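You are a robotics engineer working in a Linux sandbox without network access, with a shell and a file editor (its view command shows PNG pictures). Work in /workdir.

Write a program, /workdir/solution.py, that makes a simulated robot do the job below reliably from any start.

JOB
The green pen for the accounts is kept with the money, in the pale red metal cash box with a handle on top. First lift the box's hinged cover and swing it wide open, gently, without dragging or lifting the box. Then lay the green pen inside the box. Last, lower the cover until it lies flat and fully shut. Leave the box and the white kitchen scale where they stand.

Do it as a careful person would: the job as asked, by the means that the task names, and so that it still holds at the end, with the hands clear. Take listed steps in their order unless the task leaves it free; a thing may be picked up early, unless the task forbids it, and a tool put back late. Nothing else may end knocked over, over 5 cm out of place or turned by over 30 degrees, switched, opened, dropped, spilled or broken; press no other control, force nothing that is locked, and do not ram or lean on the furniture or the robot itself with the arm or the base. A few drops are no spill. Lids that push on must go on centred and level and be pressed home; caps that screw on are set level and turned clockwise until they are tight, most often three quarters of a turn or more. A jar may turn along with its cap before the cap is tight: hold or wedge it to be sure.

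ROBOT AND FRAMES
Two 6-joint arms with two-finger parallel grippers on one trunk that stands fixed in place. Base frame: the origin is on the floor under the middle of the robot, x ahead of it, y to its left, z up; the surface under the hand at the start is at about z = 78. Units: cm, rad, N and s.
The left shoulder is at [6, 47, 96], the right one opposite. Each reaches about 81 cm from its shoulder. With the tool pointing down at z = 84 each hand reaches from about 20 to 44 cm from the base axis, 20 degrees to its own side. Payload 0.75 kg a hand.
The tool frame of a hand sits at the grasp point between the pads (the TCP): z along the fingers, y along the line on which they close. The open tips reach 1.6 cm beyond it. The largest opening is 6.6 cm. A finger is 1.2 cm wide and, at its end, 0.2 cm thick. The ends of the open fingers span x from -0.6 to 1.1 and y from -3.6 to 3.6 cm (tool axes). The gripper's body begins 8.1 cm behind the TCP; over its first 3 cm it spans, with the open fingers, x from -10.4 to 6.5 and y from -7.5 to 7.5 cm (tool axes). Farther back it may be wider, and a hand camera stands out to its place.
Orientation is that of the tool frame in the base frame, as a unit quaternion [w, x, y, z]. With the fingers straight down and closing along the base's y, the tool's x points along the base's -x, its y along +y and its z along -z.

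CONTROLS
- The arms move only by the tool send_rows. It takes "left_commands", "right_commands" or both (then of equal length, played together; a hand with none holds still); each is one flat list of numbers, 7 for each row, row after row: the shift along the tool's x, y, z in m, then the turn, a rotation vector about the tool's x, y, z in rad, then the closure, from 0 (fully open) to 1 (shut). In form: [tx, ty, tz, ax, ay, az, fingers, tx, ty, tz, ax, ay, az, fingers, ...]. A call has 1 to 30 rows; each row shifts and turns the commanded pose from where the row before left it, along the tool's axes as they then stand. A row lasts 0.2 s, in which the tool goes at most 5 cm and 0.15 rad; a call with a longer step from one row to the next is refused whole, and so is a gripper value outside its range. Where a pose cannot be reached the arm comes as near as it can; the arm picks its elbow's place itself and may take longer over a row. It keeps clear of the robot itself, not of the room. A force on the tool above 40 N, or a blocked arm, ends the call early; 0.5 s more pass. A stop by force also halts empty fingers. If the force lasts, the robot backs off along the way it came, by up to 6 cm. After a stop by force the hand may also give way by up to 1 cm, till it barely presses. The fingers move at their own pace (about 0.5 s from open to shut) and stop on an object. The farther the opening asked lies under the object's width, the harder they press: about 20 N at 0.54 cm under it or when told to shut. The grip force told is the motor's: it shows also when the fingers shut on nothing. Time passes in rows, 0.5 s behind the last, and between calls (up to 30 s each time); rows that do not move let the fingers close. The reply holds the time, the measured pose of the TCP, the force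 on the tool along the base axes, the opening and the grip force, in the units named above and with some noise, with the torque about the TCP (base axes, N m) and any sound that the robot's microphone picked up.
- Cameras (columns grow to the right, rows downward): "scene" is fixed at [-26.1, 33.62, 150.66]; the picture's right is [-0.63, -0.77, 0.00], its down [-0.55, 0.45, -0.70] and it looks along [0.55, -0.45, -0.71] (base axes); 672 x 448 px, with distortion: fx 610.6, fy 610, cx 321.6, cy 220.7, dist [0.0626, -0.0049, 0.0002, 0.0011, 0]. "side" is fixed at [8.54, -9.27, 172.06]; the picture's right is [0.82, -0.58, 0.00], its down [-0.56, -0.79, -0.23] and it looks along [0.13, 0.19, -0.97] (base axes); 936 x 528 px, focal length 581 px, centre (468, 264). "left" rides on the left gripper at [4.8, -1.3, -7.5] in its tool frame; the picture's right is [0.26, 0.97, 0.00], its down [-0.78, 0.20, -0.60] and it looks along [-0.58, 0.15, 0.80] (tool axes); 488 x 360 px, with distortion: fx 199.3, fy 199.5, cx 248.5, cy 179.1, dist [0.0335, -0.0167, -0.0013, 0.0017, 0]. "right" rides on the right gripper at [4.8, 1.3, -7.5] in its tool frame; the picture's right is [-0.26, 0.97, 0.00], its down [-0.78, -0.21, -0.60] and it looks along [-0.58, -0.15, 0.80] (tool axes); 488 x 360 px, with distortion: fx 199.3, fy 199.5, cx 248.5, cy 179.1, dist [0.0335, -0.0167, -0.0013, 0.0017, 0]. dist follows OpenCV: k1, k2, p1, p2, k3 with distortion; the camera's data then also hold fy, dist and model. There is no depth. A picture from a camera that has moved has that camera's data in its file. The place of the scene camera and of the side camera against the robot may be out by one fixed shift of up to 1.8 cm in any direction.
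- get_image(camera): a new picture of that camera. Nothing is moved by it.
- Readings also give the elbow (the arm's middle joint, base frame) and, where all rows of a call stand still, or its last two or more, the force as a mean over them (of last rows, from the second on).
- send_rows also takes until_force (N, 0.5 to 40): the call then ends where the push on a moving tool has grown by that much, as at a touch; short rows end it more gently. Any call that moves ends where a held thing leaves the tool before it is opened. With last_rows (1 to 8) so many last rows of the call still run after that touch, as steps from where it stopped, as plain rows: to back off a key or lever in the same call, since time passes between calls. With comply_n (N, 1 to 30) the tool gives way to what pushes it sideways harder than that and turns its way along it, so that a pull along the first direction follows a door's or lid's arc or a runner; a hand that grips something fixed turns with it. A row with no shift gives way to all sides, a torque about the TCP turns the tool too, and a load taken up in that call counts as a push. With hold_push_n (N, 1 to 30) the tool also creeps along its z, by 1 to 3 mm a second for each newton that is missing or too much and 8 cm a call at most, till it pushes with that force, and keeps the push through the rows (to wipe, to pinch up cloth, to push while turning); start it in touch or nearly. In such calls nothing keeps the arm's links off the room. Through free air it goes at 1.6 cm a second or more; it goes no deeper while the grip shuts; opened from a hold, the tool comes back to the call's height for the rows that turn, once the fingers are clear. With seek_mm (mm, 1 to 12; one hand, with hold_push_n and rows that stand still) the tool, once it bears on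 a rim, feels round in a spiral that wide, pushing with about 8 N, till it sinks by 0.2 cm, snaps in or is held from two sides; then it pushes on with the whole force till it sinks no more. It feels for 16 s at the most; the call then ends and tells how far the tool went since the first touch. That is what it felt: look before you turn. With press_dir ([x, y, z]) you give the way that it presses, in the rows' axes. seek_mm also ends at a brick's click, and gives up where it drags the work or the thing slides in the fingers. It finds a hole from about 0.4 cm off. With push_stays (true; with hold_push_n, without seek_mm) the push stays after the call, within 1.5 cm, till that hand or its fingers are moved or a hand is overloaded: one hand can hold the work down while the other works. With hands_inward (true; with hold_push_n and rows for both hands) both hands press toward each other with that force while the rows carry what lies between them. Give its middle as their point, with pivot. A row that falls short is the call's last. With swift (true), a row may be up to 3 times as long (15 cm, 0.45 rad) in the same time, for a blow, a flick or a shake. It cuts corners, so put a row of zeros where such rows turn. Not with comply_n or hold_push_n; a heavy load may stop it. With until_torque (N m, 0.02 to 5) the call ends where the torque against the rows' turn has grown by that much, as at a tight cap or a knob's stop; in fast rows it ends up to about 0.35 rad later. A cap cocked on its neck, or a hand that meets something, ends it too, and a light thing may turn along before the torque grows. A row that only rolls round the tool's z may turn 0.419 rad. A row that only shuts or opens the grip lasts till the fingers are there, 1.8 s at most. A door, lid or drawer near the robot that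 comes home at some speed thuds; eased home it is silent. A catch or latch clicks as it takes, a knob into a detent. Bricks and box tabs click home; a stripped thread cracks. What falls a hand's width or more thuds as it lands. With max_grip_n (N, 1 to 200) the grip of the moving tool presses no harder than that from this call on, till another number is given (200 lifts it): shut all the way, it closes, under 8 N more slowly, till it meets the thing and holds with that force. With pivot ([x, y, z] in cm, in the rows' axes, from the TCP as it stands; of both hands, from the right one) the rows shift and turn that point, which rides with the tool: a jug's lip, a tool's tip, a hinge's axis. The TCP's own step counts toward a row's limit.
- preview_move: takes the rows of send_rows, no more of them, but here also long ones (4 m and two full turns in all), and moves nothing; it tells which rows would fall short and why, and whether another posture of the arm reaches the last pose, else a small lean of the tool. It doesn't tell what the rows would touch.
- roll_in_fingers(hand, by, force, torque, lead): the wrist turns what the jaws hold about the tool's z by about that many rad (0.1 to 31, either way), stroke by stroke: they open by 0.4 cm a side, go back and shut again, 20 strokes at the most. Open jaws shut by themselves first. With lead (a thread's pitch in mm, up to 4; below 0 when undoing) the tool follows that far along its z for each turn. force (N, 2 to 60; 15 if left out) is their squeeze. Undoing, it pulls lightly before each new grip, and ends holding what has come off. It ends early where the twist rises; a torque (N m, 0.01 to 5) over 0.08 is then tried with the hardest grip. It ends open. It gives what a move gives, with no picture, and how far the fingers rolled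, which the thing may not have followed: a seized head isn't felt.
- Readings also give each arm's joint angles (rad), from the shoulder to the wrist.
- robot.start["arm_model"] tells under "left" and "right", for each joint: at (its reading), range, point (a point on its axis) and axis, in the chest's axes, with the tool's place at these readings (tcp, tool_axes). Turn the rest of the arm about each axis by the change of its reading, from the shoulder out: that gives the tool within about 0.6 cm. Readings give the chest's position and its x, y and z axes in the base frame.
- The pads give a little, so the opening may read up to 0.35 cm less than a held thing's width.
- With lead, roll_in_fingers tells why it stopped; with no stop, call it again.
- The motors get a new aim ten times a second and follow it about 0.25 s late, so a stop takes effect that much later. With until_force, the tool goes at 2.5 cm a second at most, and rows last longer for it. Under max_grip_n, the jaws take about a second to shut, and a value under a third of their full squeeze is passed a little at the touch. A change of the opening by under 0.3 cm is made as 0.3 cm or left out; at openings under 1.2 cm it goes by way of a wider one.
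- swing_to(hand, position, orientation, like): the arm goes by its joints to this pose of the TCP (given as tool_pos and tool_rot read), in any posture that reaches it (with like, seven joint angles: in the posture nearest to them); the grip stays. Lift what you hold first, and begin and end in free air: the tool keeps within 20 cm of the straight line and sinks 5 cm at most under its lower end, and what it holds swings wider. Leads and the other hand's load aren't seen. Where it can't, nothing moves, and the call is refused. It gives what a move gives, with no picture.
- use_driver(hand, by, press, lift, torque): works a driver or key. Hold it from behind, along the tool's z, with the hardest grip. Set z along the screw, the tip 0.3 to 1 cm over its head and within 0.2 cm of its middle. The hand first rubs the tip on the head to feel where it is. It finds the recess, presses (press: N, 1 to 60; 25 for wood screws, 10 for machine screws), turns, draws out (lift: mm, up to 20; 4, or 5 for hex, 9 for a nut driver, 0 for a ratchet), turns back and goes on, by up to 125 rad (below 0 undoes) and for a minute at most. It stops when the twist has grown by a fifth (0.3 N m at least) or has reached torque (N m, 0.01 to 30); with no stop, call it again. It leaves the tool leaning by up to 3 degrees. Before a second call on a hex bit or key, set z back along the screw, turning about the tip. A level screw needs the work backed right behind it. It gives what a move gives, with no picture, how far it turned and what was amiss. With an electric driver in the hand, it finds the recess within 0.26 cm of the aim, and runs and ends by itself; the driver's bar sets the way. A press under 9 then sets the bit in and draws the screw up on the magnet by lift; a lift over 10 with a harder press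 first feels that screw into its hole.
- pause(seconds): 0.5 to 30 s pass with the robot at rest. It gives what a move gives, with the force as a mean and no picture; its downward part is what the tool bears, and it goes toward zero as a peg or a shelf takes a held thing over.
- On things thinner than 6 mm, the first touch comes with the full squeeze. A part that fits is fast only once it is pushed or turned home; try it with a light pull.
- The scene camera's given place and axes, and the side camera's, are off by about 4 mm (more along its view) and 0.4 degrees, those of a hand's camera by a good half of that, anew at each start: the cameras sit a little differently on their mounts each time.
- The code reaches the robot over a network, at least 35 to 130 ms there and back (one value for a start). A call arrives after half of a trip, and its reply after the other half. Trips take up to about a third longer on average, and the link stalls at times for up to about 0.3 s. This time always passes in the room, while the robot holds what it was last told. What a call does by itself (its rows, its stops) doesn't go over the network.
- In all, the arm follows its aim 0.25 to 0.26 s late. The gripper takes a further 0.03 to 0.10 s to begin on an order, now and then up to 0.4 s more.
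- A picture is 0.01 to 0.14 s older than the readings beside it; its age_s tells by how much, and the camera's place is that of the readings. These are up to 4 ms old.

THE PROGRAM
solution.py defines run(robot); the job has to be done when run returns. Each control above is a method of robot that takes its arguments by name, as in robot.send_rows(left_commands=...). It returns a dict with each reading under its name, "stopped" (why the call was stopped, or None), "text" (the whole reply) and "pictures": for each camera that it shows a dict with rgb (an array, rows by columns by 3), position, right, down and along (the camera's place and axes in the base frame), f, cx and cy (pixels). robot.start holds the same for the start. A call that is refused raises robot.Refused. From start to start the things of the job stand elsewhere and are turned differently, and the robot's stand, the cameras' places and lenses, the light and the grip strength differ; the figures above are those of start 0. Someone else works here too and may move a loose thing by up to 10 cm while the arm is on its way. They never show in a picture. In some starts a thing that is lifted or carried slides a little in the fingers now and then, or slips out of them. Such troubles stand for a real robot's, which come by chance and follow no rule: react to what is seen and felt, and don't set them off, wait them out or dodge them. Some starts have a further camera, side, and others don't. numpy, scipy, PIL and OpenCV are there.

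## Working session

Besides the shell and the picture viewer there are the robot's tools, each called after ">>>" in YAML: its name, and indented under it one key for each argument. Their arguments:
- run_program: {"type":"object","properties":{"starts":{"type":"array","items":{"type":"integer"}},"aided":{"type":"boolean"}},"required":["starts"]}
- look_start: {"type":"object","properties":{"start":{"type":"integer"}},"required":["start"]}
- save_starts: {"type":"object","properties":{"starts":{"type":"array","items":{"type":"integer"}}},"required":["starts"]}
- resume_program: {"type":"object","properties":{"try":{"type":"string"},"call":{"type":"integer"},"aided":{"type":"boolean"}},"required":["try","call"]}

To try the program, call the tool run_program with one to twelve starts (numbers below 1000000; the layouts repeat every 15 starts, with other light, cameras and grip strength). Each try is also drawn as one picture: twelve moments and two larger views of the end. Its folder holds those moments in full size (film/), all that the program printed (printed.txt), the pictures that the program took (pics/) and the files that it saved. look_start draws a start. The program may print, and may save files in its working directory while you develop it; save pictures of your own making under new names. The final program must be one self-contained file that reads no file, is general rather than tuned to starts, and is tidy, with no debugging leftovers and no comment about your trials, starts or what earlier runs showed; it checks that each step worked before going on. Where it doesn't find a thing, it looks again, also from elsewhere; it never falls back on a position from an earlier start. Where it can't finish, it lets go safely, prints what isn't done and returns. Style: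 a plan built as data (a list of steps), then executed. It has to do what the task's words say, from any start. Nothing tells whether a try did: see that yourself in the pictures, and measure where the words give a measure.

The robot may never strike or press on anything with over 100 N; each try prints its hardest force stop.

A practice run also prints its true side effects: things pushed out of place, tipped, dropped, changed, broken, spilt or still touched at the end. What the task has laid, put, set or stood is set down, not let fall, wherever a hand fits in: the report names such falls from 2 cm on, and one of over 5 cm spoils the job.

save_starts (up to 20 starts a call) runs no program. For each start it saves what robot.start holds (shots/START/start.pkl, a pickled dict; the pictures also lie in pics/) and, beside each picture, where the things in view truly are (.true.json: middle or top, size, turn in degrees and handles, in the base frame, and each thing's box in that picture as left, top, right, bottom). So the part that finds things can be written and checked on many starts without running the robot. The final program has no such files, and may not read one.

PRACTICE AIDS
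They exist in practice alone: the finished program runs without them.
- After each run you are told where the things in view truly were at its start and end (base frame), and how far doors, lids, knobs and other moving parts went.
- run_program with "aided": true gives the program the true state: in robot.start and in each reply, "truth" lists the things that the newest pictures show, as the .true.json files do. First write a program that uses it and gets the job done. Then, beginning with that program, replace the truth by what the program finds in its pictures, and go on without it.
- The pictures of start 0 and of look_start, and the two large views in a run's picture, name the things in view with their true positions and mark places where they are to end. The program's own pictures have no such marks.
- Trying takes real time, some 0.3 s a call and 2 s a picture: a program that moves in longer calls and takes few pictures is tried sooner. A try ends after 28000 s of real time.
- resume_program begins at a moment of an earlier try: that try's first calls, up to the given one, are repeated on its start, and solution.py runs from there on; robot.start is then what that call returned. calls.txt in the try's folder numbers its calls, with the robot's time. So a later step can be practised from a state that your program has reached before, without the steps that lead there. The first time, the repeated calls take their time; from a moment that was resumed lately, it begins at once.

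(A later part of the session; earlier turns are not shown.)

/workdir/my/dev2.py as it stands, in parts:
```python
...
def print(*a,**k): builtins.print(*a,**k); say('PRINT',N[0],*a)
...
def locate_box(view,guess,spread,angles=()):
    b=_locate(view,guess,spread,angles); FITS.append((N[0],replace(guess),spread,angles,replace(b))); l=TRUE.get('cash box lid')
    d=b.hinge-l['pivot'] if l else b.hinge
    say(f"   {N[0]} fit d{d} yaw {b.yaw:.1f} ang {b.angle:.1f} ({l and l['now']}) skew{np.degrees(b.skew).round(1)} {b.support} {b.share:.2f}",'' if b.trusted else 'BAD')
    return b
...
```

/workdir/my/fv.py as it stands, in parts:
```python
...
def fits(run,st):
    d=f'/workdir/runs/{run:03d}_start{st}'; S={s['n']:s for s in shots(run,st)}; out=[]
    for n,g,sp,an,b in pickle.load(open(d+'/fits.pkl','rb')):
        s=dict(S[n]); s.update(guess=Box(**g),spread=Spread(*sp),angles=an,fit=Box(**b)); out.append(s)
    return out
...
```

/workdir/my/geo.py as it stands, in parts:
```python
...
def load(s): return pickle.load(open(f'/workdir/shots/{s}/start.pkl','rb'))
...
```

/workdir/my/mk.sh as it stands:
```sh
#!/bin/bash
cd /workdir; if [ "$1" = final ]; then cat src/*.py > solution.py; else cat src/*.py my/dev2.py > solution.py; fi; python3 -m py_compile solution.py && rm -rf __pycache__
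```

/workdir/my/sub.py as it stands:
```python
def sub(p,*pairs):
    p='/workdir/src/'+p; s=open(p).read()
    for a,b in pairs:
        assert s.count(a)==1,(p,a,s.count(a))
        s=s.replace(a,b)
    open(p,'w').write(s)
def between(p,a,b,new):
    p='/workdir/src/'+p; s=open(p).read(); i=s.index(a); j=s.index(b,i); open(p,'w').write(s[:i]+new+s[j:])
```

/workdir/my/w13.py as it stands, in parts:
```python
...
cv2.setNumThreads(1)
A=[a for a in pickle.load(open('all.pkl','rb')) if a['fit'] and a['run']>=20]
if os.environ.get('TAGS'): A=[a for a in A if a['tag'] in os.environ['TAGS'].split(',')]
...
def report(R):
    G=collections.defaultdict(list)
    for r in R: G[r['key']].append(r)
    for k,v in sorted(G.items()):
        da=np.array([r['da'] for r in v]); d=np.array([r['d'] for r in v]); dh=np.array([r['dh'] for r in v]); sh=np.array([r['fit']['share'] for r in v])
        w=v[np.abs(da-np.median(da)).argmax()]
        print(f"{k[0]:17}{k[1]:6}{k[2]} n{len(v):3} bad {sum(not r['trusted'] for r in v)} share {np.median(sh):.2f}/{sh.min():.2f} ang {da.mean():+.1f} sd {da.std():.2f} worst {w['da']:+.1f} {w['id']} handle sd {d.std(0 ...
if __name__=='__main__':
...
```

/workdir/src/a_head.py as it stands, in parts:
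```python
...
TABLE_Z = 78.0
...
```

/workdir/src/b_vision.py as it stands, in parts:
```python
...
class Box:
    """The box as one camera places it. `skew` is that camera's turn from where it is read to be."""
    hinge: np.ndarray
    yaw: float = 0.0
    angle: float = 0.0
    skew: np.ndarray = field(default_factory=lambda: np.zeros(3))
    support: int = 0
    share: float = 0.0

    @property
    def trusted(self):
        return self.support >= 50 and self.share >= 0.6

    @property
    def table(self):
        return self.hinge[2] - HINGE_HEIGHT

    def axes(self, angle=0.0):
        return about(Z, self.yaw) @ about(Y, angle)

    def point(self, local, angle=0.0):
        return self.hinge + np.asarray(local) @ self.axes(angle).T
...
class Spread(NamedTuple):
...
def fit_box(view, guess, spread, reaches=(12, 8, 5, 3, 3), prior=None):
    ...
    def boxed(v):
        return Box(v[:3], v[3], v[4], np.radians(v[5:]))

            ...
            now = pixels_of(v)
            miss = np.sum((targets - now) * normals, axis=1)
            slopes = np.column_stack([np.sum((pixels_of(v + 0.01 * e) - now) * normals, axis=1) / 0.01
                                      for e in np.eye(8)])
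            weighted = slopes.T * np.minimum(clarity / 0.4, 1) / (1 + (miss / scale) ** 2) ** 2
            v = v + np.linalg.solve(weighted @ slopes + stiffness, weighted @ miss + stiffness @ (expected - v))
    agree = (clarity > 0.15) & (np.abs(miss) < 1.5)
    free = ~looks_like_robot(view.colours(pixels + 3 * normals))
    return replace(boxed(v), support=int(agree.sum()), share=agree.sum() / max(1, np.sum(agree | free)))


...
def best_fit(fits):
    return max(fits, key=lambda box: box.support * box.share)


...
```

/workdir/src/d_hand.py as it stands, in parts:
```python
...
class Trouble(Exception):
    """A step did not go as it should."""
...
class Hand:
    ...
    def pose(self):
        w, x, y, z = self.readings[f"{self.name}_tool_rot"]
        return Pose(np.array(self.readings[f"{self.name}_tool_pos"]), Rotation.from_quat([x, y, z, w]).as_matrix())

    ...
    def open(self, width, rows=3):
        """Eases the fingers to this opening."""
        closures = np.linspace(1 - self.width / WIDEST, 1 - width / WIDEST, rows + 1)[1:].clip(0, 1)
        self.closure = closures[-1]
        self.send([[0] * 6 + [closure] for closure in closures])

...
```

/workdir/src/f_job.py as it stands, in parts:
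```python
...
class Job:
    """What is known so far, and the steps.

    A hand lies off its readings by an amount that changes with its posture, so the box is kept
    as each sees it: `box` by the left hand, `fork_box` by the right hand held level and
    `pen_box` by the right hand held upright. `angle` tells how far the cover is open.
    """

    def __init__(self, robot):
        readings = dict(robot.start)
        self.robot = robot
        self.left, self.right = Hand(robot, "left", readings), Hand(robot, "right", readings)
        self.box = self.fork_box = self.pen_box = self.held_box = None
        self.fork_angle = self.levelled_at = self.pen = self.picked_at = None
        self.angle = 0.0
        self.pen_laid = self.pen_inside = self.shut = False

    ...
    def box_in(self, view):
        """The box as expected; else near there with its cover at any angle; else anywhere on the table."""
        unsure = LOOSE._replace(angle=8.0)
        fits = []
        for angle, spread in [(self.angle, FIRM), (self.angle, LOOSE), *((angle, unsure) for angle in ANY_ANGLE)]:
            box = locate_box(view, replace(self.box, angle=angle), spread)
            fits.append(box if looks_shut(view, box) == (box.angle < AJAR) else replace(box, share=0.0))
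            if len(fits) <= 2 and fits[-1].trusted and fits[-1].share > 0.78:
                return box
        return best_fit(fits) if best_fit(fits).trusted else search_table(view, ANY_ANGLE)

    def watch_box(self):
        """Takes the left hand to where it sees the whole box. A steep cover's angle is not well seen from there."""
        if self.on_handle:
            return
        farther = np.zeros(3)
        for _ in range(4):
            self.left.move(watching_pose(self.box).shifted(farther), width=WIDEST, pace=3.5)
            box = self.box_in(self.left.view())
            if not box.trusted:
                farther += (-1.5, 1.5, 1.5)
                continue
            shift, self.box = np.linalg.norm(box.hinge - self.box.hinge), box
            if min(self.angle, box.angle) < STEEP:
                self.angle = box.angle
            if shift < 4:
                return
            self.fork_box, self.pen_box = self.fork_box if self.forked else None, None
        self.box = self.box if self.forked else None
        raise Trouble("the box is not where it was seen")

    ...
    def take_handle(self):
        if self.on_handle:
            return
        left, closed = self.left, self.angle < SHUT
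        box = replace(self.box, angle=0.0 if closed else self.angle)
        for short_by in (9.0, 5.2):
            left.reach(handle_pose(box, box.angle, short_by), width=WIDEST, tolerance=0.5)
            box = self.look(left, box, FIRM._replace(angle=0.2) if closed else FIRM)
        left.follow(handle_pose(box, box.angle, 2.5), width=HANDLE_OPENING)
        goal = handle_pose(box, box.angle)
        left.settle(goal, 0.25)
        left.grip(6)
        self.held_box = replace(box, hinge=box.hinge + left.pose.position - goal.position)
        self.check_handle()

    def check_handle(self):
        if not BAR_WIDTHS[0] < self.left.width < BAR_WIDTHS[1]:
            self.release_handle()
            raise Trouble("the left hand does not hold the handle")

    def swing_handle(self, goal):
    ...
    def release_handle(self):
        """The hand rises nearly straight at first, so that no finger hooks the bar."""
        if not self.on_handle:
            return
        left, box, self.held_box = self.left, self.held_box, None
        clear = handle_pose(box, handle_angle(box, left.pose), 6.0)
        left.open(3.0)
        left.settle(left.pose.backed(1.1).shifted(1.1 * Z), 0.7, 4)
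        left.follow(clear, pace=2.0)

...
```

```bash
cd /workdir/my && python3 - <<'E'
from sub import *
sub('b_vision.py',
('''    """The box as one camera places it. `skew` is that camera's turn from where it is read to be."""''',
'''    """The box as one camera places it. `skew` is that camera's turn from where it is read to be.

    `support` and `share` tell how much of the outline lies on edges, `surprise` how unlikely the place was.
    """'''),
('''    share: float = 0.0

''','''    share: float = 0.0
    surprise: float = 0.0

'''),
("return self.support >= 50 and self.share >= 0.6","return self.support >= 50 and self.share >= 0.6 and self.surprise < 40"),
('''    return replace(boxed(v), support=int(agree.sum()), share=agree.sum() / max(1, np.sum(agree | free)))
''','''    surprise = (v - expected) @ stiffness @ (v - expected) + ((boxed(v).table - TABLE_Z) / 0.6) ** 2
    return replace(boxed(v), support=agree.sum(), share=agree.sum() / max(1, np.sum(agree | free)), surprise=surprise)
'''),
("key=lambda box: box.support * box.share)","key=lambda box: box.support * box.share - box.surprise)"))
sub('f_job.py',
('''    as each sees it: `box` by the left hand, `fork_box` by the right hand held level and
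    `pen_box` by the right hand held upright. `angle` tells how far the cover is open.''',
'''    as each sees it: `box` and `handle_box` by the left hand from afar and at the handle, `fork_box`
    and `pen_box` by the right hand held level and upright. `angle` tells how far the cover is open.'''),
("self.box = self.fork_box = self.pen_box = self.held_box = None","self.box = self.handle_box = self.fork_box = self.pen_box = None"),
("self.pen_laid = self.pen_inside = self.shut = False","self.on_handle = self.pen_laid = self.pen_inside = self.shut = False"),
('''    @property
    def on_handle(self):
        return self.held_box is not None

''',''),
("            self.fork_box, self.pen_box = self.fork_box if self.forked else None, None\n","            self.handle_box = self.pen_box = None\n            self.fork_box = self.fork_box if self.forked else None\n"),
("box = replace(self.box, angle=0.0 if closed else self.angle)","box = replace(self.handle_box or self.box, angle=0.0 if closed else self.angle)"),
("        self.held_box = replace(box, hinge=box.hinge + left.pose.position - goal.position)\n","        self.on_handle, self.handle_box = True, replace(box, hinge=box.hinge + left.pose.position - goal.position)\n"),
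('''            self.release_handle()
            raise Trouble("the left hand does not''','''            self.release_handle()
            self.handle_box = None
            raise Trouble("the left hand does not'''),
("left, box, self.held_box = self.left, self.held_box, None","left, box, self.on_handle = self.left, self.handle_box, False"))
s=open('/workdir/src/f_job.py').read().replace('held_box','handle_box'); open('/workdir/src/f_job.py','w').write(s)
s=open('dev2.py').read().replace("{b.support} {b.share:.2f}","{b.support} {b.share:.2f} s{b.surprise:.0f}"); open('dev2.py','w').write(s)
s=open('w13.py').read().replace("a['run']>=20]","a['run']>=21]").replace("share {np.median(sh):.2f}/{sh.min():.2f}","share {np.median(sh):.2f}/{sh.min():.2f} surp {max(r['fit']['surprise'] for r in v):.0f}"); open('w13.py','w').write(s)
E
export OMP_NUM_THREADS=1 OPENBLAS_NUM_THREADS=1; time python3 w13.py sur 1 plain; python3 - <<'E'
import pickle,numpy as np
for r in pickle.load(open('R_sur_plain.pkl','rb')):
    if r['id'][1]==81 and r['key'][1]=='left' or not r['trusted']: print(r['id'],r['key'],r['dh'].round(1),round(r['da'],1),r['fit']['support'],round(r['fit']['share'],2),round(r['fit']['surprise']))
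E
```

```text
plain
check_open       right 2 n 15 bad 0 share 0.93/0.83 surp 3 ang +0.1 sd 0.29 worst +0.8 (22, 84, 62) handle sd [1.23 1.42 0.52] hinge sd [1.21 1.42 0.53]
check_shut       left  0 n 14 bad 0 share 0.98/0.86 surp 2 ang -0.3 sd 0.58 worst +1.0 (21, 80, 181) handle sd [0.64 0.59 0.43] hinge sd [0.65 0.55 0.47]
fork_cover       right 1 n 30 bad 1 share 0.81/0.66 surp 44 ang -0.2 sd 1.12 worst +2.7 (21, 76, 36) handle sd [1.26 1.3  0.55] hinge sd [1.37 1.3  0.64]
fork_cover       right 2 n 30 bad 0 share 0.93/0.79 surp 4 ang +0.2 sd 0.36 worst +1.6 (22, 84, 123) handle sd [1.2  1.45 0.5 ] hinge sd [1.19 1.46 0.5 ]
hand_cover_over  left  1 n 15 bad 0 share 0.89/0.80 surp 6 ang -0.2 sd 0.54 worst -1.0 (22, 79, 46) handle sd [0.77 0.59 0.58] hinge sd [0.79 0.58 0.6 ]
lay_pen          right 2 n 15 bad 0 share 0.91/0.86 surp 2 ang -0.1 sd 0.32 worst +0.9 (21, 67, 110) handle sd [0.17 0.36 0.39] hinge sd [0.19 0.36 0.39]
look_into_box    right 2 n 32 bad 0 share 0.90/0.78 surp 5 ang +0.0 sd 0.62 worst -2.6 (21, 61, 71) handle sd [0.17 0.36 0.43] hinge sd [0.22 0.35 0.42]
swing_cover_down left  1 n 32 bad 0 share 0.93/0.86 surp 16 ang -0.4 sd 0.76 worst +2.4 (22, 81, 142) handle sd [0.73 0.68 0.66] hinge sd [0.67 0.67 0.72]
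swing_cover_up   right 2 n 55 bad 0 share 0.76/0.65 surp 20 ang +0.2 sd 0.84 worst -2.0 (22, 79, 58) handle sd [1.31 1.47 0.52] hinge sd [1.36 1.47 0.51]
take_handle      left  0 n 30 bad 0 share 0.98/0.91 surp 21 ang -0.0 sd 0.04 worst +0.1 (21, 76, 11) handle sd [0.52 0.56 0.34] hinge sd [0.52 0.54 0.34]
take_handle      left  1 n 29 bad 1 share 0.88/0.48 surp 23 ang -0.2 sd 1.33 worst +5.4 (22, 81, 148) handle sd [0.72 0.57 0.4 ] hinge sd [0.62 0.52 0.52]
watch_box        left  0 n 15 bad 0 share 0.99/0.96 surp 27 ang +0.5 sd 1.08 worst +2.8 (21, 76, 6) handle sd [0.65 0.54 0.58] hinge sd [0.68 0.54 0.76]
watch_box        left  2 n 17 bad 0 share 0.91/0.83 surp 15 ang +2.8 sd 3.63 worst +9.7 (22, 72, 112) handle sd [0.91 0.7  0.66] hinge sd [0.58 0.7  0.74]
(21, 76, 39) ('fork_cover', 'right', 1) [-3.1  2.8 -0.1] 0.4 130 0.91 44
(22, 81, 6) ('watch_box', 'left', 0) [ 0.2  0.6 -0.4] 0.3 111 0.97 9
(22, 81, 8) ('take_handle', 'left', 0) [-0.1  0.8 -0.2] -0.0 125 0.99 21
(22, 81, 11) ('take_handle', 'left', 0) [-0.   1.  -0.2] -0.0 118 0.98 4
(22, 81, 45) ('hand_cover_over', 'left', 1) [ 1.8  0.2 -1.2] -0.5 85 0.87 6
(22, 81, 127) ('watch_box', 'left', 2) [ 0.6  0.3 -0.2] 7.0 141 0.91 15
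(22, 81, 142) ('swing_cover_down', 'left', 1) [ 1.9 -0.6 -2.1] 2.4 96 0.91 14
(22, 81, 145) ('swing_cover_down', 'left', 1) [ 1.7 -0.3 -1.8] 1.0 85 0.87 16
(22, 81, 148) ('take_handle', 'left', 1) [ 2.7 -0.8 -2.2] 5.4 71 0.48 23
real	3m3.671s
user	4m57.387s
sys	0m2.258s
```

```bash
cd /workdir/my && python3 - <<'E'
from sub import *
sub('f_job.py',("if len(fits) <= 2 and fits[-1].trusted and fits[-1].share > 0.78:","if len(fits) <= 2 and fits[-1].trusted and fits[-1].share > 0.8 and box.surprise < 12:"))
E
./mk.sh; cat sm.py
```

```text
import pickle,sys,glob,re,numpy as np
def th(r,n):
    for t in r.get('truth',[]):
        if t['name']==n and 'centre' in t: return t
for run in sys.argv[1:]:
  for d in sorted(glob.glob(f'/workdir/runs/{int(run):03d}_start*')):
    L=pickle.load(open(d+'/log.pkl','rb')); p0=None; by={}; last=None; zmax=0; tilt=0; drop=0; la=None; heard=[]; fmax=0
    for n,tag,name,kw,r in L:
        l=th(r,'cash box lid'); b=th(r,'cash box')
        if name!='get_image':
            if 'heard' in r['text']: heard.append(f'{n}{tag}')
            fmax=max(fmax,np.linalg.norm(r['right_wrist_force']),np.linalg.norm(r['left_wrist_force']))
        if l:
            p=np.array(l['pivot']); p0=p if p0 is None else p0
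            if last is not None: by[tag]=by.get(tag,0)+np.linalg.norm(p-last)
            last=p; zmax=max(zmax,p[2]-p0[2])
            if la is not None and tag in('hand_cover_over','draw_fork_out'): drop=max(drop,la-l['now'])
            la=l['now']
        if b: tilt=max(tilt,b.get('tilt',0))
    fits=re.findall(r'(\d+) fit .* ang (\S+) \((\S+)\) skew.* (\d+) (\d\.\d+)',open(d+'/out.txt').read())
    weak=[f"{n}:{s}/{sh}" for n,a,t,s,sh in fits if int(s)<70 or float(sh)<0.68]; off=[f"{n}:{a}/{t}" for n,a,t,s,sh in fits if t!='None' and abs(float(a)-float(t))>2.5]
    print(d.split('/')[-1],'moved',(last-p0).round(1)[:2],'up %.1f tilt %d drop %.0f F %.0f'%(zmax,tilt,drop,fmax),{k[:14]:round(float(v),1) for k,v in by.items() if v>0.25},heard,'weak',weak,'off',off)
```

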